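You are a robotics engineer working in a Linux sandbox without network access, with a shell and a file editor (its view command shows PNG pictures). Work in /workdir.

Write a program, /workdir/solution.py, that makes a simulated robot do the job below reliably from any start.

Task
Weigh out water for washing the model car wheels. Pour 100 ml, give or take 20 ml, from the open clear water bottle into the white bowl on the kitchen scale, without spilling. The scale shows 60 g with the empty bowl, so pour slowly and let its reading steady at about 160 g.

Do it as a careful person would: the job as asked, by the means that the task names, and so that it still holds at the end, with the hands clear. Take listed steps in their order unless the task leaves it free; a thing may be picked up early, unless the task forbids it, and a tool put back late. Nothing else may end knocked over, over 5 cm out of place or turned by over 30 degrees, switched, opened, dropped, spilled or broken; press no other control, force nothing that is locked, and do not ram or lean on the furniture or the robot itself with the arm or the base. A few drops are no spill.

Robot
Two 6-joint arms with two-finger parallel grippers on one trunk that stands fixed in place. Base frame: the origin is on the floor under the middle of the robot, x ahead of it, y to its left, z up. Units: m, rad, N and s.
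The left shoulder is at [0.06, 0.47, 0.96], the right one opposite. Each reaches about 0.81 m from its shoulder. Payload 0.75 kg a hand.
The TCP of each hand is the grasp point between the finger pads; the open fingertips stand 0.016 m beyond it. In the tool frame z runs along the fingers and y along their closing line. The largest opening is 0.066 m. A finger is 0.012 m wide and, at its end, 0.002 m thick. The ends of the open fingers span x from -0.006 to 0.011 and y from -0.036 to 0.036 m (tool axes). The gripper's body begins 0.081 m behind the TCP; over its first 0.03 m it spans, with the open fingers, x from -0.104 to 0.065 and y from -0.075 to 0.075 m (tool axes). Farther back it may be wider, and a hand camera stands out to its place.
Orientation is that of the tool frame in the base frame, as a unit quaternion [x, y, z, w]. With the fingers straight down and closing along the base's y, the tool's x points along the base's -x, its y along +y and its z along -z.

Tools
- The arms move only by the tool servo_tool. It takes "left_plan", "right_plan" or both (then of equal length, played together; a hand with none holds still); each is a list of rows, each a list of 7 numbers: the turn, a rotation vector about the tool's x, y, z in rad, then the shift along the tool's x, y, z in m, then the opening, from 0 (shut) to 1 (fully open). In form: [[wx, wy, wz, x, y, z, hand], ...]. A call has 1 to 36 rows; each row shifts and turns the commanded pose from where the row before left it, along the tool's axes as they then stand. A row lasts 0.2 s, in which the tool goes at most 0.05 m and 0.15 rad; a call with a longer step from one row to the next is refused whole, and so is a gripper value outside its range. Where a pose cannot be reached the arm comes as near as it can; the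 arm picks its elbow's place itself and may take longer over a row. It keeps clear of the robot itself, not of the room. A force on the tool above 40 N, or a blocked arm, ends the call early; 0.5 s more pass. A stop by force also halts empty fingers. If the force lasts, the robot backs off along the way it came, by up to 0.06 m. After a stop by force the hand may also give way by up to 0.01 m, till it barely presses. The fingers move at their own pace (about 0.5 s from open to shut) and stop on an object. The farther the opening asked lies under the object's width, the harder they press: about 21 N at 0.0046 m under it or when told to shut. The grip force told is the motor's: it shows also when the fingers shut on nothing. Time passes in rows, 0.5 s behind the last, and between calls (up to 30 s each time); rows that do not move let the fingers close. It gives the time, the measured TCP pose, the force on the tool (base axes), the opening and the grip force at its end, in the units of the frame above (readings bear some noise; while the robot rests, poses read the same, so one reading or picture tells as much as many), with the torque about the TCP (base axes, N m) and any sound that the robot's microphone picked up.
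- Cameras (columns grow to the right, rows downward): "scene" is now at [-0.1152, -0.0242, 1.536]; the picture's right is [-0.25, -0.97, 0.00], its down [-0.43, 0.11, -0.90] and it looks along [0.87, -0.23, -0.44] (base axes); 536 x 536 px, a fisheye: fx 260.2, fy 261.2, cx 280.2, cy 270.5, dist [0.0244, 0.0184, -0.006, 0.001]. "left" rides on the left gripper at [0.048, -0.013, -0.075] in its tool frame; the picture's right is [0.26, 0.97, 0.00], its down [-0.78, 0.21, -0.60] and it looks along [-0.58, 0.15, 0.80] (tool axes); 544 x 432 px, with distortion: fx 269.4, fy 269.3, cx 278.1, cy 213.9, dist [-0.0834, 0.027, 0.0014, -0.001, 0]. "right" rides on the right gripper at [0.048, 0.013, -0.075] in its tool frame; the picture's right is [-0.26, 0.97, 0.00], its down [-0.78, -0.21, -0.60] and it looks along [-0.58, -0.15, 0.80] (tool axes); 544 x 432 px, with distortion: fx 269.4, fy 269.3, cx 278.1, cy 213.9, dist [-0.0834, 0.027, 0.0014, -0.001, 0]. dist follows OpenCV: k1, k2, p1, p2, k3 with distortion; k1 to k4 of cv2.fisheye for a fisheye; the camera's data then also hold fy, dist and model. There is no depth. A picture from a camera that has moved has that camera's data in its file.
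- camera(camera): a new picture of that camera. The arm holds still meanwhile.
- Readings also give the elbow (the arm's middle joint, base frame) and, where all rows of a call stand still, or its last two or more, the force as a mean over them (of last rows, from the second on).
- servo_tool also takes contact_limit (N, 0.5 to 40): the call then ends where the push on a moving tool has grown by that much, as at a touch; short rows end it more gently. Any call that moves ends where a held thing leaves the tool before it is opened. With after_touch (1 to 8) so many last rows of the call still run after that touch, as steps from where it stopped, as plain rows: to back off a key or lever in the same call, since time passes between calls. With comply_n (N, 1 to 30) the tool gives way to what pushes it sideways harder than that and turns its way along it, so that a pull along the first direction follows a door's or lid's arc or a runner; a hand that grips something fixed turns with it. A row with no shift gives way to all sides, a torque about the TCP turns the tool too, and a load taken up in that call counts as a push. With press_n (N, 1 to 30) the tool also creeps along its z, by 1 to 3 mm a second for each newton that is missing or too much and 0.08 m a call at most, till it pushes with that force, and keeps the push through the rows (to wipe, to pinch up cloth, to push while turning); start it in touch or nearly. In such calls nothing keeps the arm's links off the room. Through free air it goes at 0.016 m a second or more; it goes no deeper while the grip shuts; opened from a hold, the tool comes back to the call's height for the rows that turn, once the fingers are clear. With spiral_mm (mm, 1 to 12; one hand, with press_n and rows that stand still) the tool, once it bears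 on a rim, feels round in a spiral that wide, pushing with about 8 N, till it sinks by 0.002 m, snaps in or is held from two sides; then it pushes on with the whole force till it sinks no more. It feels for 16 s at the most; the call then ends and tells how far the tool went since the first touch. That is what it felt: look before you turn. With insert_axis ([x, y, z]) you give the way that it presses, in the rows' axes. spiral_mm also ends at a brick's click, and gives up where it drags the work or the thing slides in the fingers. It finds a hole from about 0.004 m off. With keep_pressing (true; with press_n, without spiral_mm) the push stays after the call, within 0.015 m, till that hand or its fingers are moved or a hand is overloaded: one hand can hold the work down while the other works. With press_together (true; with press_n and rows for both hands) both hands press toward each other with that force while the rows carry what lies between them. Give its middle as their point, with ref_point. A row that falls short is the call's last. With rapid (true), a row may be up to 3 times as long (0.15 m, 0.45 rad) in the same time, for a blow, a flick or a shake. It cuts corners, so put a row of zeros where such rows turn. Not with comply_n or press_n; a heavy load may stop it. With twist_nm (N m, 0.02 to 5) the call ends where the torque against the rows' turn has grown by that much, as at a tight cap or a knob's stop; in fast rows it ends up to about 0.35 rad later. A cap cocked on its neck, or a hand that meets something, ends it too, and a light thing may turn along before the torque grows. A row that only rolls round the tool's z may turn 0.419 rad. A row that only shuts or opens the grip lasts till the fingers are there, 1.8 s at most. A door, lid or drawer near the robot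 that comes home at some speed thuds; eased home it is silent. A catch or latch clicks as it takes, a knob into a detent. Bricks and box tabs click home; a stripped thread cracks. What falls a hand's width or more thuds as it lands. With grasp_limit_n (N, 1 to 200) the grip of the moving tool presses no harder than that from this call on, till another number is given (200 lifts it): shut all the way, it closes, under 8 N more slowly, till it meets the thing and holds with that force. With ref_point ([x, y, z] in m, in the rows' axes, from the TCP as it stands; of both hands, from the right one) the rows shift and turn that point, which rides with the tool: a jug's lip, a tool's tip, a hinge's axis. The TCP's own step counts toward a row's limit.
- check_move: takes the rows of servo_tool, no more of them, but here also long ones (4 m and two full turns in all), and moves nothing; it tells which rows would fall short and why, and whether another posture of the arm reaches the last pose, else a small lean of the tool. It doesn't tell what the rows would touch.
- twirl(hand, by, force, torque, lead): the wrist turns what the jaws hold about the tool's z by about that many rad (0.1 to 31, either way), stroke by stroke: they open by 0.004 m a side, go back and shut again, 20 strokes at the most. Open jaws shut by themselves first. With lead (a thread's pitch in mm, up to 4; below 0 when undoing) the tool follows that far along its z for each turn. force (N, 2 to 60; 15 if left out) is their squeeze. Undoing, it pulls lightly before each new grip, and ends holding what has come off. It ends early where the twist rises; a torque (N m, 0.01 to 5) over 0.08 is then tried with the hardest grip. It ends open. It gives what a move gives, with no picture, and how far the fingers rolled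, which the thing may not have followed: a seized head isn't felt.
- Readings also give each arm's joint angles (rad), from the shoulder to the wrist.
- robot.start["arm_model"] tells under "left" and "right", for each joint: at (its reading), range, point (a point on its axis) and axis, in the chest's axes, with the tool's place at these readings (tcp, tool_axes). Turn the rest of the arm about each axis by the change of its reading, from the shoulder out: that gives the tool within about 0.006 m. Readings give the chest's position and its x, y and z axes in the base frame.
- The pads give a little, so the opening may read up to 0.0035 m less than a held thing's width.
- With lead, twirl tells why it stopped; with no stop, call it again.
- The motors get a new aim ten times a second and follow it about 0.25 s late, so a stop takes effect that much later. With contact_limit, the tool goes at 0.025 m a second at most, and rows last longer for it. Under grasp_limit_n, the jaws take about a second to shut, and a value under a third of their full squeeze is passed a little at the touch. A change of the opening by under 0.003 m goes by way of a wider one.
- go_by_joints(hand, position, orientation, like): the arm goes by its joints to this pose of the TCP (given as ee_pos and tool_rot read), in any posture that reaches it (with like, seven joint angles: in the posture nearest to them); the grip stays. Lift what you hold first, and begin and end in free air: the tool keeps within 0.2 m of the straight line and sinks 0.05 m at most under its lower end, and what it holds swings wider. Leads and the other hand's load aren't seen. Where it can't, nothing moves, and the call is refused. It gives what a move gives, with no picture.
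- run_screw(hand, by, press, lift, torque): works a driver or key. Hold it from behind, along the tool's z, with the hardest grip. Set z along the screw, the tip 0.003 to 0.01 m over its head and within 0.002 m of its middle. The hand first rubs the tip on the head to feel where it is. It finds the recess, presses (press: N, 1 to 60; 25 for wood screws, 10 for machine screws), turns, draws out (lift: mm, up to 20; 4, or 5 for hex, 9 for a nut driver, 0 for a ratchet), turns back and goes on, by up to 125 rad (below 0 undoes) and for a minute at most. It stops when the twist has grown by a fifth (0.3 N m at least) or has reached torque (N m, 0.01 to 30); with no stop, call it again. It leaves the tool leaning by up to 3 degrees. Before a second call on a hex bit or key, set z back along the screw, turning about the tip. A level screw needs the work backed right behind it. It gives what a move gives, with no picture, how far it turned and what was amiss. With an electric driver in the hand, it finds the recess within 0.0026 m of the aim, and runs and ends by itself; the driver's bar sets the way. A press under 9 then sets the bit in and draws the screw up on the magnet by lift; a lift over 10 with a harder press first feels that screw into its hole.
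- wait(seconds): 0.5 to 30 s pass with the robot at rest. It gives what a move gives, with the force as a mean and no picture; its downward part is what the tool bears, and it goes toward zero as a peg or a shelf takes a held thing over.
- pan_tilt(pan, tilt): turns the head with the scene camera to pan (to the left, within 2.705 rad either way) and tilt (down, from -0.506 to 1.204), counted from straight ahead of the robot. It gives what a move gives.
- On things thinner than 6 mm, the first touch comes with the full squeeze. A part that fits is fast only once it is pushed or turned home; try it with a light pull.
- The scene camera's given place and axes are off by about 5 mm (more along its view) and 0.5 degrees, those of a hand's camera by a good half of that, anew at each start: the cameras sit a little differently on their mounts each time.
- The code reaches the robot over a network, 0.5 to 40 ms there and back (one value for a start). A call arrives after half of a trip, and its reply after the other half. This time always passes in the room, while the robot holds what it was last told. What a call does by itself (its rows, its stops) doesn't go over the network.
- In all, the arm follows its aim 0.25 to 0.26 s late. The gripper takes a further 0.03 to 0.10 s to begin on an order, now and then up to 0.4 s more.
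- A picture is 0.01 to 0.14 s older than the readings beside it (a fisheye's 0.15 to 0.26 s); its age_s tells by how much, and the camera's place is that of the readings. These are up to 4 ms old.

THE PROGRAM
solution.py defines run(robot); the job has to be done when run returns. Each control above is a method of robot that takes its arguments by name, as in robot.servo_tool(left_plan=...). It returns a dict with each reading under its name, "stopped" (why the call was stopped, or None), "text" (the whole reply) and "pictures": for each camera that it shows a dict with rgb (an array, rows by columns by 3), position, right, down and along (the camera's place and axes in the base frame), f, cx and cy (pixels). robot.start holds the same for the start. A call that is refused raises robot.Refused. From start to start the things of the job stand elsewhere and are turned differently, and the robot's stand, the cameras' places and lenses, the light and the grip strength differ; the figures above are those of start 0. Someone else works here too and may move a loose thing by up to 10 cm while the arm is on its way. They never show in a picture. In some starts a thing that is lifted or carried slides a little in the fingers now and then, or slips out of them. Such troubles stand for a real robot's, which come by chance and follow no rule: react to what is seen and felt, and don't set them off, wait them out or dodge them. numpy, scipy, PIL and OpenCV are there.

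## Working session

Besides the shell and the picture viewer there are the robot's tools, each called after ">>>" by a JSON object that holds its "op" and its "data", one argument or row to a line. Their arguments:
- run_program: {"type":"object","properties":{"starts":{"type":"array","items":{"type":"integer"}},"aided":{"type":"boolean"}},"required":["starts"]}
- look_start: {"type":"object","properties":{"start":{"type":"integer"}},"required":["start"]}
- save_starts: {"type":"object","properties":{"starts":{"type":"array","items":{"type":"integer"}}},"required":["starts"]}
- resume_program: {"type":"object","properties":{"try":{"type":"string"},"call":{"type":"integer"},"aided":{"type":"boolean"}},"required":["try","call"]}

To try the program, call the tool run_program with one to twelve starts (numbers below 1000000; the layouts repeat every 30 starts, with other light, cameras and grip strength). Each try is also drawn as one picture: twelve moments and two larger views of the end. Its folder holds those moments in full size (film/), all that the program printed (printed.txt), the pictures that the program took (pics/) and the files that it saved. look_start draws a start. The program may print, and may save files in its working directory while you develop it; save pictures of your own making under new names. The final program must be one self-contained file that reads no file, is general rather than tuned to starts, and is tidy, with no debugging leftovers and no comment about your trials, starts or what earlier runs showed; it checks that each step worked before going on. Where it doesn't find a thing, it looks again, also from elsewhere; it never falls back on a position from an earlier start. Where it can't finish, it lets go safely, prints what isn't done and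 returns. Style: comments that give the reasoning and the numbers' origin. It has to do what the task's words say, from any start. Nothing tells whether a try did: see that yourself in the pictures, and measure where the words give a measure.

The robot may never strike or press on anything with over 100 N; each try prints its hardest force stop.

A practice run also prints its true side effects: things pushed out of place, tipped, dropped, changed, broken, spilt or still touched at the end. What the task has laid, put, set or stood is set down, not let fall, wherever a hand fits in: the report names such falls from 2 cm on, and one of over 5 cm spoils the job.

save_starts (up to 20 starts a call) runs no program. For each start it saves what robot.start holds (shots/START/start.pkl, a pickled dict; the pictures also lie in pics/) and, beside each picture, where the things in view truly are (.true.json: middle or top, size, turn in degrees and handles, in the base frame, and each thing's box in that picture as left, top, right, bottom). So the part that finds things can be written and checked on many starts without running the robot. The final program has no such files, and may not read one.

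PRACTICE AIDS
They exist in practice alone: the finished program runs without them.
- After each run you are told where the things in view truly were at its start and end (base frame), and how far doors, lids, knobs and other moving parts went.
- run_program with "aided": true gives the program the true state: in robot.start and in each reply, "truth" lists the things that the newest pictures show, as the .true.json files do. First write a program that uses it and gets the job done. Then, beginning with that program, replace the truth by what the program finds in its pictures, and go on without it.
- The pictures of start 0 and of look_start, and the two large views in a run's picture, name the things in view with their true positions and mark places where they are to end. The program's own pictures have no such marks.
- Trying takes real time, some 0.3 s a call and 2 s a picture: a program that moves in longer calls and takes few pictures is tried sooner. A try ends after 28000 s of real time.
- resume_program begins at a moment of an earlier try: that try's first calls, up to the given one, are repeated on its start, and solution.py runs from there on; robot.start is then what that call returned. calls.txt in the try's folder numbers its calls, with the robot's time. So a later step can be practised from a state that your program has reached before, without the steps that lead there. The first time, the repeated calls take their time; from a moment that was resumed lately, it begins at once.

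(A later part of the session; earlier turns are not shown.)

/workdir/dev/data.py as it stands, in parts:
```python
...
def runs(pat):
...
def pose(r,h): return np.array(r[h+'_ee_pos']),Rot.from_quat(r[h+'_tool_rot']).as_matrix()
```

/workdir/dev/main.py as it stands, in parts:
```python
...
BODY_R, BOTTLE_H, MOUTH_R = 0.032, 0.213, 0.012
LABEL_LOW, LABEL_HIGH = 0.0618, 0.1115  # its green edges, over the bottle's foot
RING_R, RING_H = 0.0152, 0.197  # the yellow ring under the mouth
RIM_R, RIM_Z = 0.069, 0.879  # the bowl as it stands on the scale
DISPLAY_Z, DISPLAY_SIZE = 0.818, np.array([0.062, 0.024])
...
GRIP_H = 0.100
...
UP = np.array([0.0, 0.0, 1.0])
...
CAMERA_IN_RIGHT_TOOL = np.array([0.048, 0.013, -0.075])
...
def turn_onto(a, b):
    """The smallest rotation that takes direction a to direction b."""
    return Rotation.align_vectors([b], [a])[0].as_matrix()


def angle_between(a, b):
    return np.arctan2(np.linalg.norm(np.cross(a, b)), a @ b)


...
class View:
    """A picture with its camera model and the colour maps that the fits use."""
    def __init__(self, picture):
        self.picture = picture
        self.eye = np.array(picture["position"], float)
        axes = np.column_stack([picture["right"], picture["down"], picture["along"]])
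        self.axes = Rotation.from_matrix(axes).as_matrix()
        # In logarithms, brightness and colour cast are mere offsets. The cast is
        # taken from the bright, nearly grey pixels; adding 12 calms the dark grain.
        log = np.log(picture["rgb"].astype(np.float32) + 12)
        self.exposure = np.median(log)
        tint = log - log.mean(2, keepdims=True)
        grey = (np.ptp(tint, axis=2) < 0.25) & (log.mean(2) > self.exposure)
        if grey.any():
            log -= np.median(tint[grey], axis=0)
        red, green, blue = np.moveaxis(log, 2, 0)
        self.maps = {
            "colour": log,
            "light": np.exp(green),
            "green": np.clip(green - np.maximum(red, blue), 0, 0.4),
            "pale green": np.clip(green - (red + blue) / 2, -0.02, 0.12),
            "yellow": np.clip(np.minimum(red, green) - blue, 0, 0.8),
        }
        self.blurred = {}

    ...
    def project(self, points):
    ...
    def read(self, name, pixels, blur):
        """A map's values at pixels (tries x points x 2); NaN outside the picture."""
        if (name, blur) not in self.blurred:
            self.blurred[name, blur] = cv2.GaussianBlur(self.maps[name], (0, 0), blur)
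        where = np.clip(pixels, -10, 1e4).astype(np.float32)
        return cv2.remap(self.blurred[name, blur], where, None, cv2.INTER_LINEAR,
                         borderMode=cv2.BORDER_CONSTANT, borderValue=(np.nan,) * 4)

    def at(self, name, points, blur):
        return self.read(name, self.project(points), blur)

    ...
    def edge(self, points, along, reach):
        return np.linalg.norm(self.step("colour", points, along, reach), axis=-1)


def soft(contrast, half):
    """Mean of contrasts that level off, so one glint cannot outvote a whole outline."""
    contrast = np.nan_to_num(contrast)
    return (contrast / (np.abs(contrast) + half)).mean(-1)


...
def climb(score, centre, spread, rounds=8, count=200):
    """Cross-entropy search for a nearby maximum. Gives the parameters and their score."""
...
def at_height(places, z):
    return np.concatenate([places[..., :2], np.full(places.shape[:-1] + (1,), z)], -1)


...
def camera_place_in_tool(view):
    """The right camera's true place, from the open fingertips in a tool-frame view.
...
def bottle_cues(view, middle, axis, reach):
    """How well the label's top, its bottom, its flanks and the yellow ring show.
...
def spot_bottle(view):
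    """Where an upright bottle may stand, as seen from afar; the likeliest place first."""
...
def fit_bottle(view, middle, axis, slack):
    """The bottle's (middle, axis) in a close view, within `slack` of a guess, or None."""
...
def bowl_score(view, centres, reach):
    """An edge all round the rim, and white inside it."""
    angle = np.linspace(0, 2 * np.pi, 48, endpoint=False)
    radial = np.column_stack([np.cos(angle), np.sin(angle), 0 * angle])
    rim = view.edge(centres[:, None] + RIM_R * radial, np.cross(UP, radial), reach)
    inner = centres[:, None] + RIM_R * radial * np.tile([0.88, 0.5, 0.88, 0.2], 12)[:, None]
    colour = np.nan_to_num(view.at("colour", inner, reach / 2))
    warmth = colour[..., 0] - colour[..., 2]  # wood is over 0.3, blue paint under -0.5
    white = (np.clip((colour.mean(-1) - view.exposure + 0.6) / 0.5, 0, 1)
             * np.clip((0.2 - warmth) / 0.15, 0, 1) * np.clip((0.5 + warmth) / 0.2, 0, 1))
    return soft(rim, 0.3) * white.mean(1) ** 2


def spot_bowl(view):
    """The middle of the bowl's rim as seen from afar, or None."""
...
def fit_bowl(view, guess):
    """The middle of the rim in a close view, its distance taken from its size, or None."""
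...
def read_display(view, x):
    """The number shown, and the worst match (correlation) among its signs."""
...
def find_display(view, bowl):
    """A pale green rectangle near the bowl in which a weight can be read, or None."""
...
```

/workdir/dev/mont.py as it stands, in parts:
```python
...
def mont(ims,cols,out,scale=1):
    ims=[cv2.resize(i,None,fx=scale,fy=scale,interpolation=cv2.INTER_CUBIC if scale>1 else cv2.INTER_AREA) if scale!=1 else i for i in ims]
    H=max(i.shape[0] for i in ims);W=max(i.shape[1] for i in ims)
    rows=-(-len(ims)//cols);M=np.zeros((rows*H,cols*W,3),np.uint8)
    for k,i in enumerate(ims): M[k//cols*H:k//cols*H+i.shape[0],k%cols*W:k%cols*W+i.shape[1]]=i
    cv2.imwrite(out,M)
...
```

```bash
cd /workdir; cat dev/t8.py; cat dev/data.py; cat solution.py
```

```text
from main import *
from data import *
import time
np.set_printoptions(precision=1,suppress=True,linewidth=200)
def toolview(p,r):
    v=View(p);t,R=pose(r,'right');v.axes=R.T@v.axes;v.eye=CAMERA_IN_RIGHT_TOOL.copy();return v
for n,P,L in runs('007_*'):
    t0=time.time();st=L[0][1];eye=camera_place_in_tool(toolview(st['pictures']['right'],st));t1=time.time()
    out=[n,(eye-CAMERA_IN_RIGHT_TOOL)*1000]
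    for tag,p,r,T in [p for p in P if p[0]=='right'][:3]:
        v=toolview(p,r);v.eye=eye;t,R=pose(r,'right');B=np.array(T['water bottle']['centre']);B[2]=0.9
        f=fit_bottle(v,R.T@(B-t),R.T@UP,0.06 if len(out)==2 else 0.035)
        out.append(None if f is None else (f[0]-R.T@(B-t))*1000)
    t2=time.time()
    tag,p,r,T=[p for p in P if p[0]=='left'][1];v=View(p);W=at_height(np.array(T['wash bowl']['centre']),RIM_Z)
    c=fit_bowl(v,W);x=find_display(v,c);t3=time.time()
    print(*out,'bowl',(c-W)*1000,bowl_score(v,c[None],1.5)*100,read_display(v,x),np.array([t1-t0,t2-t1,t3-t2,time.time()-t3]))
n,P,L=next(runs('006_*'));Ls=[p for p in P if p[0]=='left'];v=View(Ls[0][1]);c=fit_bowl(v,np.array([0.619,0.082,RIM_Z]));x=find_display(v,c)
print([(g,round(float(m),2)) for g,m in (read_display(View(p[1]),x) for p in Ls[-28:])])
for tag,p,r,T in Ls[-40:-3:4]:
    v=View(p);t,R=pose(r,'right');b=np.array(T['water bottle']['centre']);ring=b-R[:,0]*(RING_H-0.1065);W=at_height(np.array(T['wash bowl']['centre']),RIM_Z)
    c=fit_bowl(v,W);f=fit_ring(v,ring+c-W,-R[:,0]);print((c-W)*1000,f and ((f[0]-c-(ring-W))*1000,f[1]))
import pickle,glob,numpy as np
from scipy.spatial.transform import Rotation as Rot
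def runs(pat):
    for d in sorted(glob.glob('/workdir/runs/'+pat)):
        try: L=pickle.load(open(d+'/log.pkl','rb'))
        except Exception: continue
        out=[];T={};last=None
        for tag,r in L:
            if 'right_ee_pos' in r: last=r
            for t in r.get('truth',[]): T[t['name']]=t
            if tag in('scene','left','right'): out.append((tag,r['pictures'][tag],last,dict(T)))
        yield d.split('_start')[-1],out,L
def pose(r,h): return np.array(r[h+'_ee_pos']),Rot.from_quat(r[h+'_tool_rot']).as_matrix()
import numpy as np, pickle
from scipy.spatial.transform import Rotation as Rot
np.set_printoptions(precision=4,suppress=True)
def side(h,roll=0,pitch=0):
    h,roll,pitch=np.radians([h,roll,pitch])
    z=np.array([np.cos(h)*np.cos(pitch),np.sin(h)*np.cos(pitch),-np.sin(pitch)]);y=np.array([-np.sin(h),np.cos(h),0]);x=np.cross(y,z)
    return np.c_[x,y,z]@Rot.from_rotvec([0,0,roll]).as_matrix()
LOG=[('start',None)]
def run(robot):
    last=[robot.start];T={};cmd={};LOG[0]=('start',robot.start)
    def rec(r,tag):
        if 'left_ee_pos' in r: last[0]=r
        for t in r['truth']:
            if t['name'] in T and np.linalg.norm(np.subtract(t['centre'],T[t['name']]['centre']))>0.002: print('MOVED',len(LOG),tag,t['name'],T[t['name']]['centre'],t['centre'],T[t['name']].get('yaw'),t.get('yaw'))
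            T[t['name']]=t
        r['cmd']=dict(cmd);LOG.append((tag,r));return r
    def pose(h):
        r=last[0];return np.array(r[h+'_ee_pos']),Rot.from_quat(r[h+'_tool_rot']).as_matrix()
    def rows_(h,rows):
        p,R=cmd[h]
        for w in rows: p=p+R@w[3:6];R=R@Rot.from_rotvec(w[:3]).as_matrix()
        cmd[h]=(p,R)
        r=rec(robot.servo_tool(**{h+'_plan':np.array(rows).tolist()}),'go')
        if r['stopped']: print('STOP',r['stopped'])
    def go(h,p,R,op=1.0,v=0.03,wv=0.1):
        p0,R0=pose(h);w=Rot.from_matrix(R0.T@R).as_rotvec()
        n=int(max(1,np.ceil(np.linalg.norm(p-p0)/v),np.ceil(np.linalg.norm(w)/wv)))
        rows=[];Rk=R0
        for k in range(n):
            rows.append([*(w/n),*(Rk.T@(p-p0)/n),op]);Rk=Rk@Rot.from_rotvec(w/n).as_matrix()
        rows_(h,rows)
    def gbj(h,p,R,like):
        cmd[h]=(np.array(p),R)
        rec(robot.go_by_joints(hand=h,position=list(p),orientation=Rot.from_matrix(R).as_quat().tolist(),like=like),'gbj')
    def cam(*cs):
        for c in cs: rec(robot.camera(camera=c),c)
    rec(robot.pan_tilt(pan=0.0,tilt=0.7),'pt')
    gbj('left',[0.34,0.24,1.08],side(-40,0,80),[0.7,0.2,0,1.3,0,1.5,0])
    gbj('right',[0.44,-0.33,1.02],side(20),[0.35,0.2,0,2.3,0,-0.8,0])
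    cam('scene','left')
    K=np.array(T['kitchen scale']['centre'])
    go('left',np.array([K[0]-0.18,K[1]+0.07,0.97]),side(-35,0,90));cam('left')
    for d in (0.18,0.11,0.06):
        B=np.array(T['water bottle']['centre']);h=np.degrees(np.arctan2(B[1]+0.47,B[0]-0.06));a=side(h)[:,2]
        G=np.array([B[0],B[1],0.905])
        for k in range(2): go('right',G-d*a,side(h))
        cam('right','scene')
    for s in [1]*5+[-1]*10+[1]*5: rows_('right',[[0,0,0,0,0.001*s,0,1]])
    cam('right','left')
    pickle.dump(LOG,open('log.pkl','wb'))
```

```bash
cd /workdir/dev; cat > t9.py <<'E'
from main import *
from data import *
import time
np.set_printoptions(precision=3,suppress=True,linewidth=200)
ims=[]
for n,P,L in runs('007_*'):
    tag,p,r,T=[p for p in P if p[0]=='left'][1];v=View(p);W=at_height(np.array(T['wash bowl']['centre']),RIM_Z)
    c=fit_bowl(v,W);x=find_display(v,c)
    print(n,(c-W)*1000,x if x is None else (x[:2]-c[:2],x[2:],read_display(v,x)))
    px=v.project(at_height(c[:2]+[-0.07,-0.078],DISPLAY_Z)).astype(int)
    ims.append(cv2.resize(p['rgb'][px[1]-50:px[1]+50,px[0]-70:px[0]+70][::-1,::-1],None,fx=3,fy=3,interpolation=cv2.INTER_CUBIC))
from mont import mont
mont(ims,4,'/workdir/pics/m.png',1)
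E
python3 t9.py; cat mont.py
```

```text
120 [  4.461 -12.323   6.407] (array([-0.071, -0.08 ]), array([-0.812,  0.036,  0.029, -0.051]), (60, np.float32(0.936535)))
121 [-0.082  4.825 -1.826] (array([-0.081, -0.07 ]), array([-0.815, -0.075, -0.008,  0.001]), (60, np.float32(0.9354339)))
122 [-0.64  -3.825  9.913] (array([-0.064, -0.087]), array([-0.73 ,  0.048,  0.042, -0.004]), (60, np.float32(0.94120824)))
123 [ 2.887 -7.014 -1.112] (array([-0.076, -0.073]), array([-0.788, -0.017, -0.009, -0.021]), (60, np.float32(0.94312596)))
124 [ 0.28  -2.126  3.601] (array([-0.074, -0.072]), array([-0.814, -0.033, -0.025, -0.039]), (60, np.float32(0.94318724)))
125 [ -27.296 -118.798    9.392] None
126 [ -1.258  -2.584 -10.536] (array([-0.076, -0.076]), array([-0.749, -0.044, -0.022, -0.052]), (60, np.float32(0.9543683)))
127 [-0.349  2.184  1.096] (array([-0.063, -0.083]), array([-0.738,  0.007,  0.001, -0.04 ]), (60, np.float32(0.9568678)))
128 [  4.551 -12.383   3.766] (array([-0.074, -0.073]), array([-0.82 , -0.008, -0.019,  0.019]), (60, np.float32(0.9485594)))
129 [-6.226  6.054 -4.002] (array([-0.072, -0.08 ]), array([-0.751, -0.041, -0.03 , -0.045]), (60, np.float32(0.963143)))
130 [ 2.648 -3.761  6.211] (array([-0.075, -0.072]), array([-0.826, -0.023, -0.004,  0.018]), (60, np.float32(0.9666822)))
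131 [ 6.031  4.627 -8.509] (array([-0.073, -0.079]), array([-0.729, -0.041, -0.007, -0.069]), (60, np.float32(0.95227015)))
import sys,cv2,numpy as np
def mont(ims,cols,out,scale=1):
    ims=[cv2.resize(i,None,fx=scale,fy=scale,interpolation=cv2.INTER_CUBIC if scale>1 else cv2.INTER_AREA) if scale!=1 else i for i in ims]
    H=max(i.shape[0] for i in ims);W=max(i.shape[1] for i in ims)
    rows=-(-len(ims)//cols);M=np.zeros((rows*H,cols*W,3),np.uint8)
    for k,i in enumerate(ims): M[k//cols*H:k//cols*H+i.shape[0],k%cols*W:k%cols*W+i.shape[1]]=i
    cv2.imwrite(out,M)
if __name__=='__main__':
    ims=[]
    for f in sys.argv[3:]:
        i=cv2.imread(f)
        if 'left' in f or 'right' in f: i=np.ascontiguousarray(i[::-1,::-1])
        cv2.putText(i,f.split('/')[-1][:-4],(3,14),0,0.5,(0,255,255),1);ims.append(i)
    mont(ims,int(sys.argv[1]),'/workdir/pics/m.png',float(sys.argv[2]))
```

```bash
cd /workdir/dev; cat > t9.py <<'E'
from main import *
from data import *
import time
np.set_printoptions(precision=3,suppress=True,linewidth=200)
ims=[]
for n,P,L in runs('007_*'):
    tag,p,r,T=[p for p in P if p[0]=='left'][1];v=View(p);W=at_height(np.array(T['wash bowl']['centre']),RIM_Z)
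    c=fit_bowl(v,W)
    c2,q2=climb(lambda c:bowl_score(v,c,3.0),W,[0.008]*3);c2,q2=climb(lambda c:bowl_score(v,c,1.5),c2,[0.002]*3)
    print(n,(c-W)*1000,bowl_score(v,c[None],1.5),(c2-W)*1000,q2,bowl_score(v,c2[None],5.0))
    im=p['rgb'][...,::-1].copy()
    a=np.linspace(0,6.28,40)
    for cc,col in ((c,(0,0,255)),(c2,(0,255,0))):
        for q in v.project(cc+RIM_R*np.c_[np.cos(a),np.sin(a),0*a]): cv2.circle(im,tuple(int(k) for k in q),1,col,-1)
    if n in('125','120','126','131'): ims.append(np.ascontiguousarray(im[::-1,::-1]))
from mont import mont
mont(ims,2,'/workdir/pics/m.png',1)
E
python3 t9.py
```

```text
120 [  4.461 -12.323   6.407] [0.664] [  4.608 -12.451   6.304] 0.66396487 [0.694]
121 [-0.082  4.825 -1.826] [0.696] [-0.05   4.77  -1.796] 0.69583136 [0.699]
122 [-0.64  -3.825  9.913] [0.654] [-0.674 -3.81   9.976] 0.65429974 [0.683]
123 [ 2.887 -7.014 -1.112] [0.687] [ 2.912 -6.974 -1.117] 0.6875715 [0.681]
124 [ 0.28  -2.126  3.601] [0.648] [ 0.255 -2.206  3.598] 0.6475994 [0.705]
125 [ -27.296 -118.798    9.392] [0.409] [ 2.399 10.971  7.579] 0.3157084 [0.441]
126 [ -1.258  -2.584 -10.536] [0.551] [ -1.137  -2.662 -10.663] 0.5506305 [0.615]
127 [-0.349  2.184  1.096] [0.589] [ 8.759  0.438 -2.777] 0.5845561 [0.67]
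128 [  4.551 -12.383   3.766] [0.646] [  4.541 -12.329   3.828] 0.6459699 [0.691]
129 [-6.226  6.054 -4.002] [0.643] [-6.408  6.172 -3.824] 0.64316005 [0.657]
130 [ 2.648 -3.761  6.211] [0.647] [ 2.789 -3.732  6.167] 0.64703405 [0.696]
131 [ 6.031  4.627 -8.509] [0.613] [ 6.045  4.61  -8.52 ] 0.6133313 [0.628]
```

View /workdir/pics/m.png

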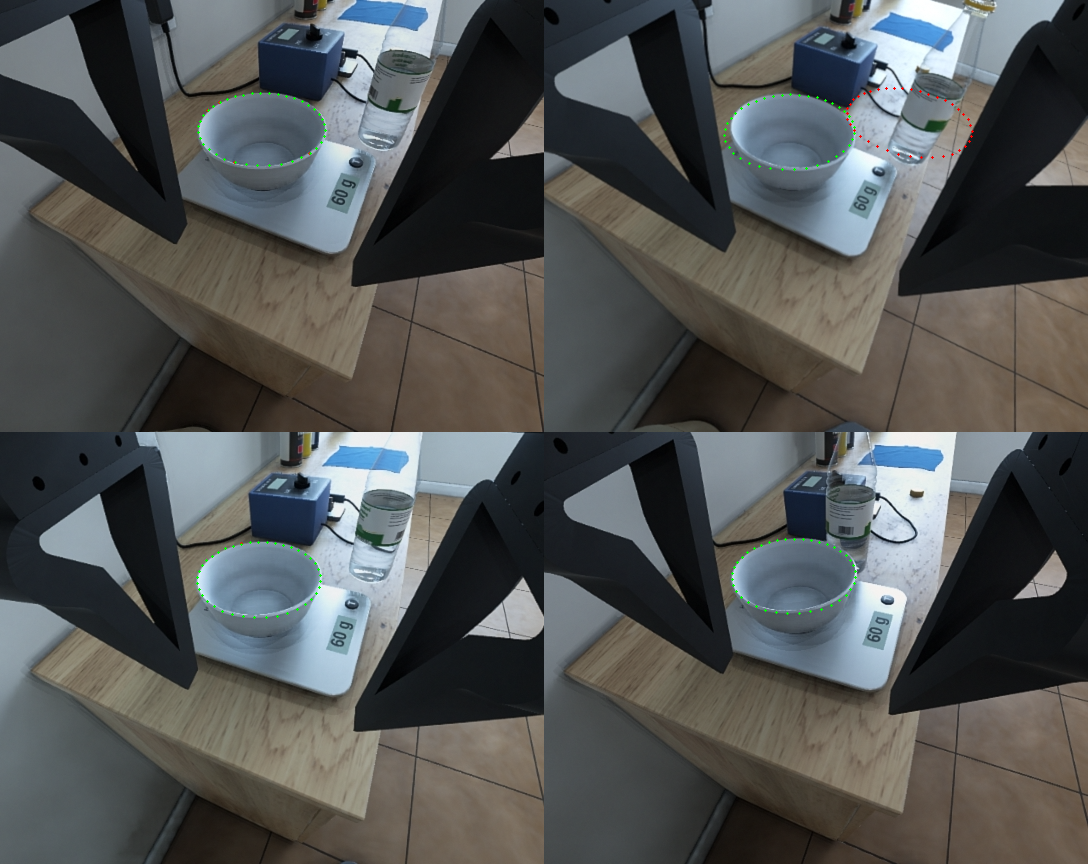

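```bash
cd /workdir/dev; cat > t9.py <<'E'
from main import *
from data import *
import time,glob,json
np.set_printoptions(precision=2,suppress=True,linewidth=200)
angle = np.linspace(0, 2 * np.pi, 48, endpoint=False)
radial = np.column_stack([np.cos(angle), np.sin(angle), 0 * angle])
def stats(v,c):
    inner = c + RIM_R * radial * np.tile([0.88, 0.5, 0.88, 0.2], 12)[:, None]
    col=v.at('colour',inner[None],0.75)[0];w=col[:,0]-col[:,2];b=col.mean(1)-v.exposure
    return np.percentile(w,[5,50,95]),np.percentile(b,[5,50,95]),soft(v.edge((c+RIM_R*radial)[None],np.cross(UP,radial),1.5),0.3)
for n,P,L in runs('007_*'):
    for k in (0,1):
        tag,p,r,T=[p for p in P if p[0]=='left'][k];v=View(p);W=at_height(np.array(T['wash bowl']['centre']),RIM_Z)
        c2,q2=climb(lambda c:bowl_score(v,c,3.0),W,[0.008]*3);c2,q2=climb(lambda c:bowl_score(v,c,1.5),c2,[0.002]*3)
        print(n,'left',k,*stats(v,c2))
    tag,p,r,T=[p for p in P if p[0]=='scene'][0];v=View(p);c=spot_bowl(v);print(n,'scene ',*stats(v,c))
E
python3 t9.py
```

```text
120 left 0 [-0.2  -0.15 -0.1 ] [0.09 0.26 0.67] [0.66]
120 left 1 [-0.24 -0.17 -0.14] [0.1  0.27 0.76] [0.66]
120 scene  [-0.18 -0.13 -0.04] [-0.12  0.04  0.46] [0.58]
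121 left 0 [-0.18 -0.14 -0.09] [0.05 0.2  0.51] [0.68]
121 left 1 [-0.21 -0.16 -0.13] [0.09 0.26 0.69] [0.7]
121 scene  [-0.17 -0.13 -0.03] [-0.13  0.05  0.43] [0.57]
122 left 0 [-0.2  -0.14 -0.11] [0.05 0.21 0.58] [0.65]
122 left 1 [-0.24 -0.18 -0.15] [0.1  0.27 0.7 ] [0.65]
122 scene  [-0.18 -0.13 -0.06] [-0.09  0.11  0.45] [0.62]
123 left 0 [-0.18 -0.13 -0.1 ] [0.1  0.24 0.56] [0.67]
123 left 1 [-0.22 -0.16 -0.14] [0.07 0.24 0.66] [0.69]
123 scene  [-0.17 -0.11 -0.04] [-0.12  0.06  0.46] [0.6]
124 left 0 [-0.18 -0.13 -0.09] [0.05 0.21 0.51] [0.65]
124 left 1 [-0.24 -0.18 -0.15] [0.15 0.32 0.76] [0.65]
124 scene  [-0.17 -0.13 -0.07] [-0.12  0.08  0.45] [0.59]
125 left 0 [-0.2  -0.16 -0.12] [0.04 0.22 0.56] [0.58]
125 left 1 [-0.38 -0.34 -0.29] [0.11 0.31 0.73] [0.49]
125 scene  [-0.17 -0.14 -0.04] [-0.11  0.07  0.46] [0.6]
126 left 0 [-0.18 -0.15 -0.1 ] [0.04 0.19 0.47] [0.61]
126 left 1 [-0.35 -0.31 -0.25] [0.1  0.25 0.69] [0.63]
126 scene  [-0.17 -0.15 -0.04] [-0.13  0.03  0.41] [0.6]
127 left 0 [-0.18 -0.14 -0.09] [0.09 0.23 0.54] [0.62]
127 left 1 [-0.28 -0.24 -0.19] [0.08 0.26 0.7 ] [0.58]
127 scene  [-0.17 -0.13 -0.03] [-0.12  0.03  0.39] [0.6]
128 left 0 [-0.18 -0.13 -0.09] [0.14 0.27 0.65] [0.65]
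128 left 1 [-0.19 -0.13 -0.1 ] [0.19 0.34 0.77] [0.65]
128 scene  [-0.18 -0.13 -0.06] [-0.03  0.09  0.43] [0.61]
129 left 0 [-0.17 -0.12 -0.09] [0.05 0.18 0.54] [0.64]
129 left 1 [-0.18 -0.11 -0.09] [0.04 0.25 0.67] [0.64]
129 scene  [-0.17 -0.13 -0.05] [-0.09  0.08  0.42] [0.62]
130 left 0 [-0.17 -0.13 -0.1 ] [0.06 0.21 0.48] [0.65]
130 left 1 [-0.19 -0.15 -0.11] [0.13 0.29 0.74] [0.65]
130 scene  [-0.17 -0.14 -0.06] [-0.21 -0.02  0.42] [0.6]
131 left 0 [-0.2  -0.16 -0.11] [0.07 0.21 0.53] [0.65]
131 left 1 [-0.32 -0.27 -0.24] [0.1  0.24 0.68] [0.63]
131 scene  [-0.17 -0.14 -0.06] [-0.14  0.02  0.38] [0.59]
```

```bash
cd /workdir/dev; python3 - <<'E'
s=open('main.py').read()
old=s[s.index("        # In logarithms, brightness"):s.index("        red, green, blue = np.moveaxis(log, 2, 0)")]
new='''        # In logarithms, brightness and colour cast are mere offsets; adding 12 calms
        # the dark grain. The cast shows on white things, whose weakest colour is high.
        log = np.log(picture["rgb"].astype(np.float32) + 12)
        self.exposure = np.median(log)
        weakest = log.min(2)
        white = log[weakest >= np.percentile(weakest, 80)]
        log -= np.median(white - white.mean(1, keepdims=True), axis=0)
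'''
open('main.py','w').write(s.replace(old,new))
E
python3 t9.py | awk '{print}' | cut -c1-60; cat t3.py | head -30; ls ../shots/0 ../shots/0/pics
```

```text
120 left 0 [-0.18 -0.12 -0.08] [0.09 0.26 0.66] [0.66]
120 left 1 [-0.19 -0.12 -0.09] [0.1  0.27 0.76] [0.66]
120 scene  [-0.17 -0.12 -0.03] [-0.12  0.04  0.46] [0.58]
121 left 0 [-0.17 -0.13 -0.08] [0.05 0.2  0.51] [0.68]
121 left 1 [-0.18 -0.13 -0.1 ] [0.09 0.26 0.69] [0.7]
121 scene  [-0.17 -0.12 -0.02] [-0.13  0.05  0.43] [0.57]
122 left 0 [-0.18 -0.12 -0.09] [0.05 0.21 0.58] [0.65]
122 left 1 [-0.19 -0.13 -0.1 ] [0.1  0.27 0.7 ] [0.65]
122 scene  [-0.17 -0.12 -0.05] [-0.09  0.11  0.45] [0.62]
123 left 0 [-0.16 -0.11 -0.08] [0.1  0.24 0.56] [0.67]
123 left 1 [-0.18 -0.12 -0.09] [0.07 0.24 0.66] [0.69]
123 scene  [-0.16 -0.11 -0.03] [-0.12  0.06  0.46] [0.6]
124 left 0 [-0.17 -0.12 -0.08] [0.05 0.21 0.5 ] [0.65]
124 left 1 [-0.19 -0.13 -0.1 ] [0.15 0.32 0.76] [0.65]
124 scene  [-0.16 -0.13 -0.06] [-0.12  0.08  0.45] [0.59]
125 left 0 [-0.16 -0.12 -0.08] [0.04 0.22 0.55] [0.58]
125 left 1 [-0.18 -0.13 -0.07] [0.09 0.29 0.76] [0.5]
125 scene  [-0.17 -0.13 -0.03] [-0.12  0.07  0.46] [0.6]
126 left 0 [-0.17 -0.14 -0.09] [0.04 0.19 0.47] [0.61]
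126 left 1 [-0.19 -0.15 -0.1 ] [0.1  0.25 0.69] [0.63]
126 scene  [-0.17 -0.15 -0.04] [-0.13  0.03  0.41] [0.6]
127 left 0 [-0.16 -0.12 -0.07] [0.09 0.23 0.54] [0.62]
127 left 1 [-0.17 -0.14 -0.09] [0.09 0.26 0.7 ] [0.58]
127 scene  [-0.16 -0.12 -0.02] [-0.12  0.03  0.39] [0.6]
128 left 0 [-0.18 -0.12 -0.09] [0.14 0.27 0.65] [0.65]
128 left 1 [-0.18 -0.12 -0.09] [0.19 0.34 0.77] [0.65]
128 scene  [-0.17 -0.12 -0.05] [-0.03  0.09  0.43] [0.61]
129 left 0 [-0.16 -0.12 -0.08] [0.05 0.18 0.54] [0.64]
129 left 1 [-0.18 -0.11 -0.09] [0.04 0.25 0.67] [0.64]
129 scene  [-0.16 -0.12 -0.04] [-0.09  0.08  0.42] [0.62]
130 left 0 [-0.16 -0.13 -0.09] [0.07 0.21 0.48] [0.65]
130 left 1 [-0.18 -0.13 -0.09] [0.13 0.29 0.74] [0.65]
130 scene  [-0.17 -0.14 -0.05] [-0.21 -0.02  0.42] [0.6]
131 left 0 [-0.18 -0.14 -0.09] [0.07 0.21 0.53] [0.65]
131 left 1 [-0.19 -0.15 -0.12] [0.1  0.24 0.68] [0.63]
131 scene  [-0.17 -0.14 -0.06] [-0.14  0.02  0.38] [0.59]
from vis import *
from data import *
import pickle
np.set_printoptions(precision=3,suppress=True,linewidth=200)
def outline(wd,s1,o1,s2,o2,w=0.034):
    P=[];T=[]
    for sg in(1,-1):
        A=np.array([0.0035-wd/2,sg*w,0.016]);B=np.array([0.0035+wd/2,sg*w,0.016])
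        for a,b in((A,B),(A,A+0.025*np.array([-s1,sg*o1,-1])),(B,B+0.02*np.array([s2,sg*o2,-1]))):
            P+=[a+(b-a)*t for t in np.linspace(0.1,0.9,8)];T+=[unit(b-a)]*8
    return np.array(P),np.array(T)
res=[]
for i in range(30):
    r=pickle.load(open(f'../shots/{i}/start.pkl','rb'));p=r['pictures']['right']
    v=View(p);t,R=pose(r,'right');v.axes=R.T@v.axes;v.eye=np.array([0.048,0.013,-0.075])
    def score(X):
        O=[outline(*x[3:]) for x in X];PP=np.array([o[0] for o in O])-X[:,None,:3];TT=np.array([o[1] for o in O])
        e=np.linalg.norm(v.step('colour',PP,TT,reach),axis=-1)
        return (e/(e+0.6)).mean(1)
    x=np.array([0,0,0,0.0106,0.17,0.0,0.13,0.68])
    for reach,s in((6,1),(3,0.5),(1.2,0.3)):
        x,sc=climb(score,x,s*np.array([.003,.003,.003,.0003,.04,.05,.05,.1]),rounds=10)
    res.append(np.r_[x[:4]*1000,x[4:],sc])
print(np.median(res,0),np.mean(res,0),np.std(res,0),sep='\n')
../shots/0:
pics
start.pkl

../shots/0/pics:
000_left.json
000_left.png
000_left.true.json
000_right.json
000_right.png
000_right.true.json
000_scene.json
000_scene.png
000_scene.true.json
```

```bash
cd /workdir/dev; python3 - <<'E'
s=open('main.py').read()
s=s.replace('''    warmth = colour[..., 0] - colour[..., 2]  # wood is over 0.3, blue paint under -0.5
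''','''    warmth = colour[..., 0] - colour[..., 2]  # bowl -0.2 to 0, wood over 0.3, blue paint under -0.5
''').replace("np.clip((0.2 - warmth) / 0.15, 0, 1) * np.clip((0.5 + warmth) / 0.2, 0, 1))","np.clip((0.15 - warmth) / 0.15, 0, 1) * np.clip((0.4 + warmth) / 0.15, 0, 1))")
open('main.py','w').write(s)
E
python3 t8.py; cat > t10.py <<'E'
from main import *
from data import *
np.set_printoptions(precision=1,suppress=True,linewidth=200)
for n,P,L in runs('007_*'):
    tag,p,r,T=[p for p in P if p[0]=='scene'][0];v=View(p);W=at_height(np.array(T['wash bowl']['centre']),RIM_Z);B=at_height(np.array(T['water bottle']['centre']),0.9)
    c=spot_bowl(v);bs=spot_bottle(v)
    tag,p,r,T=[p for p in P if p[0]=='left'][0];v=View(p);c2=spot_bowl(v);bs2=spot_bottle(v)
    print(n,(c-W)*1000,[(b-B)*1000 for b in bs],'| left',c2 is not None and (c2-W)*1000,[(b-B)*1000 for b in bs2])
E
python3 t10.py
```

```text
120 [ 2.5 -2.  -4.6] [ 4.4  4.7 -3.2] [ 3.   3.8 -1.2] [ 2.4  3.6 -0.4] bowl [  4.5 -12.4   6.3] [66.4] (60, np.float32(0.9355687)) [0.1 1.1 0.5 0. ]
121 [-0.6  0.2 -0.3] [-23.3  18.4 -18.3] [-19.7  15.6 -15.3] [-17.   14.5 -13.2] bowl [-0.1  4.8 -1.8] [69.6] (60, np.float32(0.9354336)) [0.1 1.  0.5 0. ]
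122 [-0.3  2.5 -1.7] [  2.9 -16.9  -5. ] [  1.4 -14.5  -3.3] [  1.2 -13.   -2.7] bowl [-0.6 -3.8  9.9] [65.4] (60, np.float32(0.9428215)) [0.1 1.3 0.7 0. ]
123 [-2.3 -0.8 -0.5] [-4.4 -0.8 -5.3] [-4.4 -0.9 -4.8] [-4.1 -0.2 -4.4] bowl [ 2.8 -7.  -1. ] [68.8] (60, np.float32(0.9443589)) [0.1 1.3 0.6 0. ]
124 [-0.2  0.1 -1.4] [-14.6   2.7 -12.2] [-12.3   3.3 -10.2] [-11.    3.8  -8.8] bowl [ 0.2 -2.2  3.6] [64.8] (60, np.float32(0.9379677)) [0.1 1.4 0.7 0. ]
125 [ 1.3  1.  -2.4] [ 7.  30.8 -2.3] [ 5.7 26.5 -2.1] [ 2.3 23.6  9.1] bowl [24.3  4.1 -2.6] [50.3] (60, np.float32(0.94792706)) [0.1 1.3 0.6 0. ]
126 [ 2.2  1.4 -6.3] [-0.5 -7.3 -5.4] [-0.9 -7.6 -3.7] [-0.8 -7.4 -3.3] bowl [ -1.1  -2.7 -10.8] [63.2] (60, np.float32(0.9560212)) [0.1 1.4 0.6 0. ]
127 [-0.6 -0.  -0.3] [ -6.5 -34.9  -7.3] [ -5.6 -28.5  -6.6] [ -4.8 -25.2  -6.4] bowl [-0.4  2.2  1.1] [59.] (60, np.float32(0.95617384)) [0.1 1.3 0.7 0. ]
128 [ 1.3  1.  -1. ] [-13.3   0.6 -12.9] [-11.1   1.  -10.9] [-18.9   0.5   0.7] bowl [  4.7 -12.4   3.6] [64.6] (60, np.float32(0.951163)) [0.1 1.4 0.7 0. ]
129 [-1.3  2.4 -0.1] [-2.9 13.5 -6.6] [-2.3 11.6 -5.9] [-2.3 10.2 -4.9] bowl [-6.4  6.1 -3.8] [64.3] (60, np.float32(0.9590725)) [0.2 1.4 0.6 0. ]
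130 [ 0.9  2.9 -3.4] [-3.7 -7.9 -8.1] [-3.4 -6.1 -6. ] [-3.2 -4.8 -5.7] bowl [ 2.6 -3.6  6.3] [64.7] (60, np.float32(0.96703035)) [0.1 1.4 0.6 0. ]
131 [ 2.2 -0.3 -6. ] [ 1.  17.9 -4.4] [ 1.  15.6 -3. ] [ 0.6 13.4 -1.9] bowl [ 6.4  4.4 -8.9] [62.6] (60, np.float32(0.9564755)) [0.1 1.4 0.6 0. ]
[(60, 0.96), (60, 0.96), (66, 0.94), (71, 0.96), (87, 0.95), (91, 0.96), (102, 0.97), (107, 0.97), (121, 0.97), (126, 0.97), (142, 0.97), (148, 0.97), (165, 0.97), (172, 0.97), (187, 0.97), (191, 0.97), (201, 0.97), (205, 0.97), (219, 0.97), (223, 0.96), (237, 0.97), (241, 0.97), (254, 0.96), (259, 0.96), (271, 0.96), (270, 0.96), (270, 0.96), (270, 0.97)]
[ -2.2 -12.7   6.1] (array([18.4, -8.2, -4.4]), np.float32(0.46151763))
[ -2.1 -12.6   6. ] (array([ 23.7, -10.1,  -5.9]), np.float32(0.44804984))
[ -2.  -12.5   6.1] (array([12.4, -4.3, -2.7]), np.float32(0.5328201))
[ -2.3 -12.7   6.3] (array([14.6, -5.4, -4.1]), np.float32(0.5123242))
[ -1.9 -12.7   6. ] (array([ 7.7, -7. , -3.4]), np.float32(0.4768016))
[ -2.1 -12.2   6. ] (array([ 6.2, -6.6, -3. ]), np.float32(0.49200207))
[ -1.9 -12.3   5.9] (array([ 2.5, -4.4, -1.6]), np.float32(0.50051004))
[ -1.8 -12.3   5.8] (array([ 3.9, -5.6, -2.6]), np.float32(0.51102924))
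[ -2.  -12.8   5.7] (array([ 3.9, -5.5, -1.9]), np.float32(0.51430184))
[ -1.8 -12.8   5.8] (array([ 1.4, -4.7, -2.1]), np.float32(0.5141796))
120 [-5.3  6.9  0. ] [array([-8.1, -0.9,  0. ])] | left [ 18.9 -30.5   0. ] []
121 [17.4  9.8  0. ] [array([16.3,  5.8,  0. ])] | left [-15.8  10.5   0. ] [array([-25.5,  17.5,   0. ])]
122 [-2.8  7.3  0. ] [array([-3.9,  4.3,  0. ])] | left [  53.2 -162.3    0. ] []
123 [ 2.5 11.7  0. ] [array([4.1, 5. , 0. ])] | left [ 8.  -9.4  0. ] [array([  9.7, -18.6,   0. ]), array([ 20.4, -36.8,   0. ])]
124 [-0.8  6.6  0. ] [array([ 3.8, -1.4,  0. ])] | left [-3.5 12.   0. ] [array([-14.7,  17.8,   0. ])]
125 [ 2.1 -2.5  0. ] [array([-1.9, -7.5,  0. ])] | left [ 4.3 23.9  0. ] []
126 [ 6.4 10.6  0. ] [array([8.1, 6.3, 0. ])] | left [-1.3 -4.4  0. ] [array([ 27.6, -29.5,   0. ])]
127 [-1.4  1.3  0. ] [array([-3.1, -0.1,  0. ])] | left [ 26.8 -15.1   0. ] [array([ 43.4, -28.1,   0. ]), array([ 88.8, -69.4,   0. ])]
128 [-12.    0.8   0. ] [array([-8.4,  2. ,  0. ])] | left [ 18.  -18.1   0. ] [array([  8.8, -27.7,   0. ]), array([ 43.7, -71.1,   0. ])]
129 [-4.4 -0.4  0. ] [array([-4.5,  2. ,  0. ])] | left [-5.4  4.7  0. ] []
130 [5.5 9.6 0. ] [array([6.2, 5.6, 0. ])] | left [0.8 0.2 0. ] [array([-13.2,  -1.1,   0. ])]
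131 [-6.4 -2.8  0. ] [array([-7.2, -0.6,  0. ])] | left [5.5 0.7 0. ] [array([18. ,  2.5,  0. ])]
```

```bash
cd /workdir/dev; cat > t11.py <<'E'
from main import *
from data import *
np.set_printoptions(precision=1,suppress=True,linewidth=200)
for pat in ('007_*120','007_*125','007_*127','006_*'):
  for n,P,L in runs(pat):
    print(n);k=0
    for tag,r in L:
        if tag in('go','gbj') and 'cmd' in r and 'right' in r['cmd']:
            t,R=pose(r,'right');c,C=r['cmd']['right'];k+=1
            if k<10: print(tag,t*1000,'cmd-read',(c-t)*1000,np.degrees(Rotation.from_matrix(C@R.T).as_rotvec()),np.array(r['right_contact_force']))
n,P,L=next(runs('006_*'))
for tag,r in L:
    if 'right_ee_pos' in r:
        t,R=pose(r,'right');print(tag,round(r['t'],1),t*1000,np.degrees(angle_between(-R[:,0],UP)).round(1),np.array(r['right_contact_force']),r['right_opening'])
E
python3 t11.py | head -90; ls ../runs ../runs/006*/ ; ls ../runs/006*/pics | head -30
```

```text
120
gbj [ 442.3 -330.  1009. ] cmd-read [-2.3  0.  11. ] [ 1.  -1.7  0.1] [13.2  3.  -6.2]
go [ 441.9 -330.  1008.9] cmd-read [-1.9  0.  11.1] [ 0.9 -1.7  0.2] [10.6  2.2 -5.1]
go [ 483.4 -203.3  912.8] cmd-read [2.9 3.1 6.6] [ 0.6 -0.9  0.4] [-6.9 -5.8  8.1]
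go [ 485.  -199.6  906.5] cmd-read [3.7 0.9 5.1] [ 0.4 -0.7 -0.1] [-10.6  -4.6   5.9]
go [ 543.9 -165.5  903.4] cmd-read [4.8 1.7 7.7] [ 0.3 -0.7 -0.3] [-9.7 -6.   5.3]
go [ 546.4 -165.6  902. ] cmd-read [ 3.3  2.6 10.7] [ 0.3 -1.3 -0.3] [-10.1  -5.8   3.4]
go [ 586.5 -140.4  908.1] cmd-read [4.1 4.8 8.7] [ 0.6 -0.9 -0. ] [-10.8  -8.2   5.7]
go [ 588.1 -136.2  904.4] cmd-read [3.3 3.1 9.3] [ 0.8 -0.8 -0. ] [-10.   -5.8   4.8]
go [ 588.5 -135.1  904.5] cmd-read [2.3 2.8 9.2] [ 0.8 -0.9 -0.2] [-11.1  -8.8   5.1]
125
gbj [ 442.1 -328.6 1008.4] cmd-read [-2.1 -1.4 11.6] [ 0.6 -1.8 -0.1] [12.3  7.2 -6.4]
go [ 441.8 -329.1 1008.3] cmd-read [-1.8 -0.9 11.7] [ 0.6 -1.8 -0.1] [10.2  5.2 -8. ]
go [ 439.6 -243.9  912.8] cmd-read [2.8 3.2 4.8] [ 0.5 -1.1  0.3] [-7.5 -3.9  8.3]
go [ 440.8 -240.1  904.9] cmd-read [2.9 2.5 4.9] [ 0.6 -0.8  0.3] [-7.  -4.4  9.9]
go [ 499.8 -203.4  906. ] cmd-read [3.6 1.5 5.2] [ 0.5 -0.5 -0.2] [-10.4  -4.4   6.7]
go [ 501.1 -204.1  905.4] cmd-read [3.3 0.9 4.8] [ 0.4 -0.3 -0.2] [-9.2 -5.9  5.9]
go [ 541.6 -180.5  904.2] cmd-read [5.4 2.3 6. ] [ 0.3 -0.9 -0.3] [-12.   -6.1   6.2]
go [ 545.2 -179.5  903. ] cmd-read [3.8 2.9 8.1] [ 0.3 -1.3  0.2] [-10.3  -6.3   8.8]
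go [ 545.5 -178.2  904.1] cmd-read [3.  2.4 7. ] [ 0.4 -1.1  0.3] [-11.5  -6.7   7.6]
127
gbj [ 441.6 -328.1 1008.5] cmd-read [-1.6 -1.9 11.5] [ 0.4 -2.   0. ] [11.9  6.8 -5.5]
go [ 441.5 -329.2 1008.6] cmd-read [-1.5 -0.8 11.4] [ 0.6 -1.8 -0.1] [ 9.4  5.4 -7.5]
go [ 503.  -234.9  912.7] cmd-read [3.1 2.2 6.7] [ 0.6 -1.1  0.2] [-8.1 -4.7  8.3]
go [ 504.8 -232.3  905.7] cmd-read [2.7 1.8 6. ] [ 0.9 -0.8  0.2] [-9.6 -4.3  7. ]
go [ 564.5 -199.5  905.6] cmd-read [4.  1.7 6.8] [ 0.7 -0.7  0.1] [-11.5  -5.1   6. ]
go [ 566.6 -198.6  904.5] cmd-read [3.4 0.5 7.3] [ 0.6 -0.9  0.1] [-12.7  -4.8   7. ]
go [ 609.2 -176.3  904.1] cmd-read [4.2 0.5 9.1] [ 0.5 -1.  -0.1] [-12.3  -5.3   5.4]
go [ 611.1 -176.4  904.2] cmd-read [3.2 0.7 9.9] [ 0.5 -1.  -0.3] [-14.9  -5.9   6.3]
go [ 611.3 -176.4  904.3] cmd-read [2.5 1.6 9.8] [ 0.5 -1.  -0.3] [-9.4 -5.6  5. ]
0
pt 1.2 [ 256.9 -135.7 1129.7] 90.1 [-1.  -1.8 -1.3] 0.0663
gbj 5.0 [ 471.8 -213.  1004.1] 2.4 [ 9.9  8.5 -4.9] 0.0663
go 6.9 [ 471.4 -213.3 1004. ] 2.4 [10.2  6.5 -5.6] 0.0663
go 8.4 [ 537.5 -173.6  911.2] 0.7 [-8.5 -5.2  7.2] 0.0663
go 9.1 [ 538.9 -172.   899.7] 0.7 [-8.5 -6.5  6.3] 0.0663
go 10.2 [ 594.9 -133.8  900.8] 0.2 [-11.8  -7.7   4.7] 0.0663
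go 10.9 [ 596.7 -132.5  899.5] 0.2 [-13.2  -8.2   6.5] 0.0663
go 11.8 [ 596.1 -131.4  898.8] 0.4 [-8.1 -4.8  3.7] 0.0663
go 13.1 [ 612.6 -123.2  900.6] 0.5 [-11.6  -9.    5.7] 0.0663
go 13.8 [ 613.5 -122.9  900.7] 0.3 [-12.2  -8.8   5.7] 0.0663
go 14.9 [ 624.2 -114.   900.3] 0.2 [-14.6  -8.9   6. ] 0.0663
go 16.2 [ 637.1 -104.5  900.2] 0.3 [-15.4  -8.5   6.3] 0.0663
shut 17.9 [ 637.9 -104.   900.2] 0.1 [-11.3  -5.4   5.8] 0.0595
go 19.0 [ 636.8 -105.8  900.6] 2.3 [ 14.6   9.8 -12.5] 0.0595
go 20.1 [ 638.7 -107.5  924.5] 0.7 [ 12.3   8.9 -13. ] 0.0595
go 22.3 [674.2 -46.2 967.5] 2.0 [-18.8 -15.7   1.6] 0.0595
go 23.4 [676.4 -44.2 939.1] 0.2 [-19.9 -15.1   3.1] 0.0595
roll 27.4 [676.1 -43.  938. ] 49.2 [-12.5  -9.8   2.9] 0.0597
roll 29.9 [676.3 -43.1 937.7] 79.4 [-12.3  -9.1   1.4] 0.0597
roll 30.6 [676.3 -43.  937.7] 80.3 [-13.2 -10.6   1.9] 0.0597
wait 32.2 [676.3 -42.9 937.8] 80.4 [-10.9  -7.9   1.8] 0.0597
roll 32.9 [676.2 -42.6 937.9] 81.1 [-5.1 -2.8  0.5] 0.0597
wait 34.5 [676.2 -42.6 937.6] 81.1 [-3.5 -2.8  0.5] 0.0597
roll 35.2 [676.2 -42.6 937.6] 82.6 [-4.1 -4.4  0.6] 0.0597
wait 36.7 [675.9 -42.3 937.6] 82.7 [-4.7 -2.4 -0.5] 0.0597
roll 37.4 [675.8 -42.2 937.5] 83.4 [-3.3 -3.3  0.2] 0.0597
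wait 39.0 [675.8 -42.2 937.3] 83.4 [-3.4 -2.  -1. ] 0.0597
roll 39.7 [675.8 -42.2 937.2] 84.3 [-2.9 -2.9  0.2] 0.0597
wait 41.2 [676.1 -42.3 936.8] 84.3 [-3.3 -2.9  0.1] 0.0597
roll 42.0 [676.1 -42.3 936.7] 85.1 [-3.7 -2.3 -0.4] 0.0597
wait 43.5 [676.1 -42.3 936.4] 85.1 [-4.2 -2.8  0.6] 0.0597
roll 44.2 [676.4 -43.1 935.9] 86.7 [-7.8 -8.1  0.9] 0.0597
wait 45.8 [676.3 -43.  935.8] 86.6 [-8.4 -6.9  1.1] 0.0597
roll 46.5 [676.3 -42.9 935.8] 87.8 [-11.8  -9.2   0.7] 0.0595
wait 48.0 [676.2 -42.7 935.9] 87.8 [-9.8 -8.2  0.8] 0.0595
roll 48.8 [676.  -42.2 936.2] 88.4 [-3.6 -1.9  1.2] 0.0595
wait 50.3 [676.  -42.1 936.2] 88.5 [-2.6 -1.7  1.3] 0.0595
roll 51.0 [675.9 -42.  936.2] 89.4 [-3.7 -1.5 -0.5] 0.0595
wait 52.6 [675.9 -41.9 936.1] 89.5 [-3.1 -1.5 -0.2] 0.0595
roll 53.3 [675.8 -41.7 936.1] 90.6 [-1.9 -2.9 -1.1] 0.0595
wait 54.8 [675.8 -41.7 936. ] 90.6 [-3.3 -1.7 -0.4] 0.0593
roll 55.6 [675.8 -41.2 936. ] 91.6 [ 5.7  4.3 -1.8] 0.0593
wait 57.1 [675.8 -41.3 935.7] 91.7 [ 4.   3.1 -0.7] 0.0593
roll 58.0 [676.2 -42.4 935.7] 92.8 [-4.  -2.8  0.7] 0.0593
wait 59.6 [676.2 -42.4 935.6] 92.8 [-3.1 -1.3 -0.8] 0.0593
roll 60.3 [676.  -42.  935.8] 93.3 [-2.7 -0.7  0.4] 0.0593
wait 61.9 [676.1 -42.  935.9] 93.4 [-1.4 -1.7  1.4] 0.0593
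roll 62.6 [676.  -41.9 936. ] 94.5 [-3.1 -1.9  0.3] 0.0593
wait 64.1 [676.  -41.9 936.1] 94.6 [-2.4 -1.4 -0.7] 0.0592
roll 64.9 [675.8 -41.6 936.2] 95.7 [-3.5 -2.4  0.8] 0.0592
wait 66.4 [675.8 -41.6 936.2] 95.7 [-3.5 -2.3  0.4] 0.0592
roll 67.1 [675.7 -41.1 936.4] 96.8 [ 4.8  3.9 -0.7] 0.0592
wait 68.7 [675.7 -41.2 936.3] 96.8 [ 4.3  3.4 -0.4] 0.0592
roll 69.5 [676.3 -43.  935.6] 97.8 [-4.4 -2.7 -1.2] 0.0592
wait 71.0 [676.2 -42.7 935.9] 98.1 [-2.2 -1.   0.8] 0.0592
roll 74.4 [676.5 -42.8 936.7] 57.8 [ 6.9  5.1 -0.2] 0.0592
wait 76.0 [676.4 -42.8 936.6] 57.8 [6.6 3.7 0. ] 0.0592
roll 80.5 [676.4 -42.3 935.9] 0.5 [-3.7 -2.3 -0.9] 0.0592
../runs:
003_start0
004_start0
005_start0
006_start0
007_start120
007_start121
007_start122
007_start123
007_start124
007_start125
007_start126
007_start127
007_start128
007_start129
007_start130
007_start131

../runs/006_start0/:
calls.txt
film
film.png
log.pkl
pics
printed.txt
solution.py
000_left.json
000_left.png
000_right.json
000_right.png
000_scene.json
000_scene.png
010_right.json
010_right.png
011_left.json
011_left.png
018_right.json
018_right.png
019_left.json
019_left.png
023_right.json
023_right.png
024_left.json
024_left.png
027_right.json
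027_right.png
028_left.json
028_left.png
029_scene.json
029_scene.png
031_left.json
031_left.png
034_left.json
034_left.png
035_scene.json
035_scene.png
```

```bash
cd /workdir/dev; cat > t12.py <<'E'
from main import *
from data import *
from mont import mont
np.set_printoptions(precision=1,suppress=True,linewidth=200)
def toolview(p,r):
    v=View(p);t,R=pose(r,'right');v.axes=R.T@v.axes;v.eye=CAMERA_IN_RIGHT_TOOL.copy();return v
def draw(v,m,a,col=(0,0,255),im=None):
    im=v.picture['rgb'][...,::-1].copy() if im is None else im
    F=turn_onto(UP,a);an=np.linspace(0,6.28,60);rad=np.c_[np.cos(an),np.sin(an),0*an]@F.T
    for h,r in((LABEL_LOW,BODY_R),(LABEL_HIGH,BODY_R),(RING_H,RING_R)):
        for q in v.project(m+(h-GRIP_H)*a+r*rad): cv2.circle(im,tuple(int(k) for k in np.clip(q,-99,9999)),1,col,-1)
    return im
if __name__=='__main__':
  ims=[]
  for pat,ks in (('007_*125',[2]),('007_*128',[2]),('006_*',range(9))):
    n,P,L=next(runs(pat));st=L[0][1];eye=camera_place_in_tool(toolview(st['pictures']['right'],st))
    Rs=[p for p in P if p[0]=='right']
    for k in ks:
        if k>=len(Rs): break
        tag,p,r,T=Rs[k]
        v=toolview(p,r);v.eye=eye;t,R=pose(r,'right');B=np.array(T['water bottle']['centre']);B[2]-=0.0065
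        g=R.T@(B-t)
        if r['right_opening']<0.062: g=np.zeros(3)
        f=fit_bottle(v,g,np.array([-1.,0,0]),0.035 if pat[2]=='7' else 0.015)
        print(n,k,g*1000,f and (f[0]*1000,np.degrees(f[1][1:]),bottle_cues(v,f[0][None],f[1][None],1.5)*100))
        im=draw(v,*f) if f else p['rgb'][...,::-1]
        ims.append(np.ascontiguousarray(im[::-1,::-1]))
  mont(ims,3,'/workdir/pics/m.png',1)
E
python3 t12.py
```

```text
125 2 [ 3.1  1.8 58.9] (array([ 7.3, 24.8, 58.6]), array([ 2.2, -0. ]), array([[34. , 44.7, 55.6, 47.8]], dtype=float32))
128 2 [ 3.3  1.7 58.9] (array([-15.9,   2.1,  59.3]), array([ 1. , -5.8]), array([[30.2, 28.4, 24.8, 39.6]], dtype=float32))Traceback (most recent call last):
  File "/workdir/dev/t12.py", line 16, in <module>
    n,P,L=next(runs(pat));st=L[0][1];eye=camera_place_in_tool(toolview(st['pictures']['right'],st))
                                                                       ~~~~~~~~~~~~~~^^^^^^^^^
KeyError: 'right'
```

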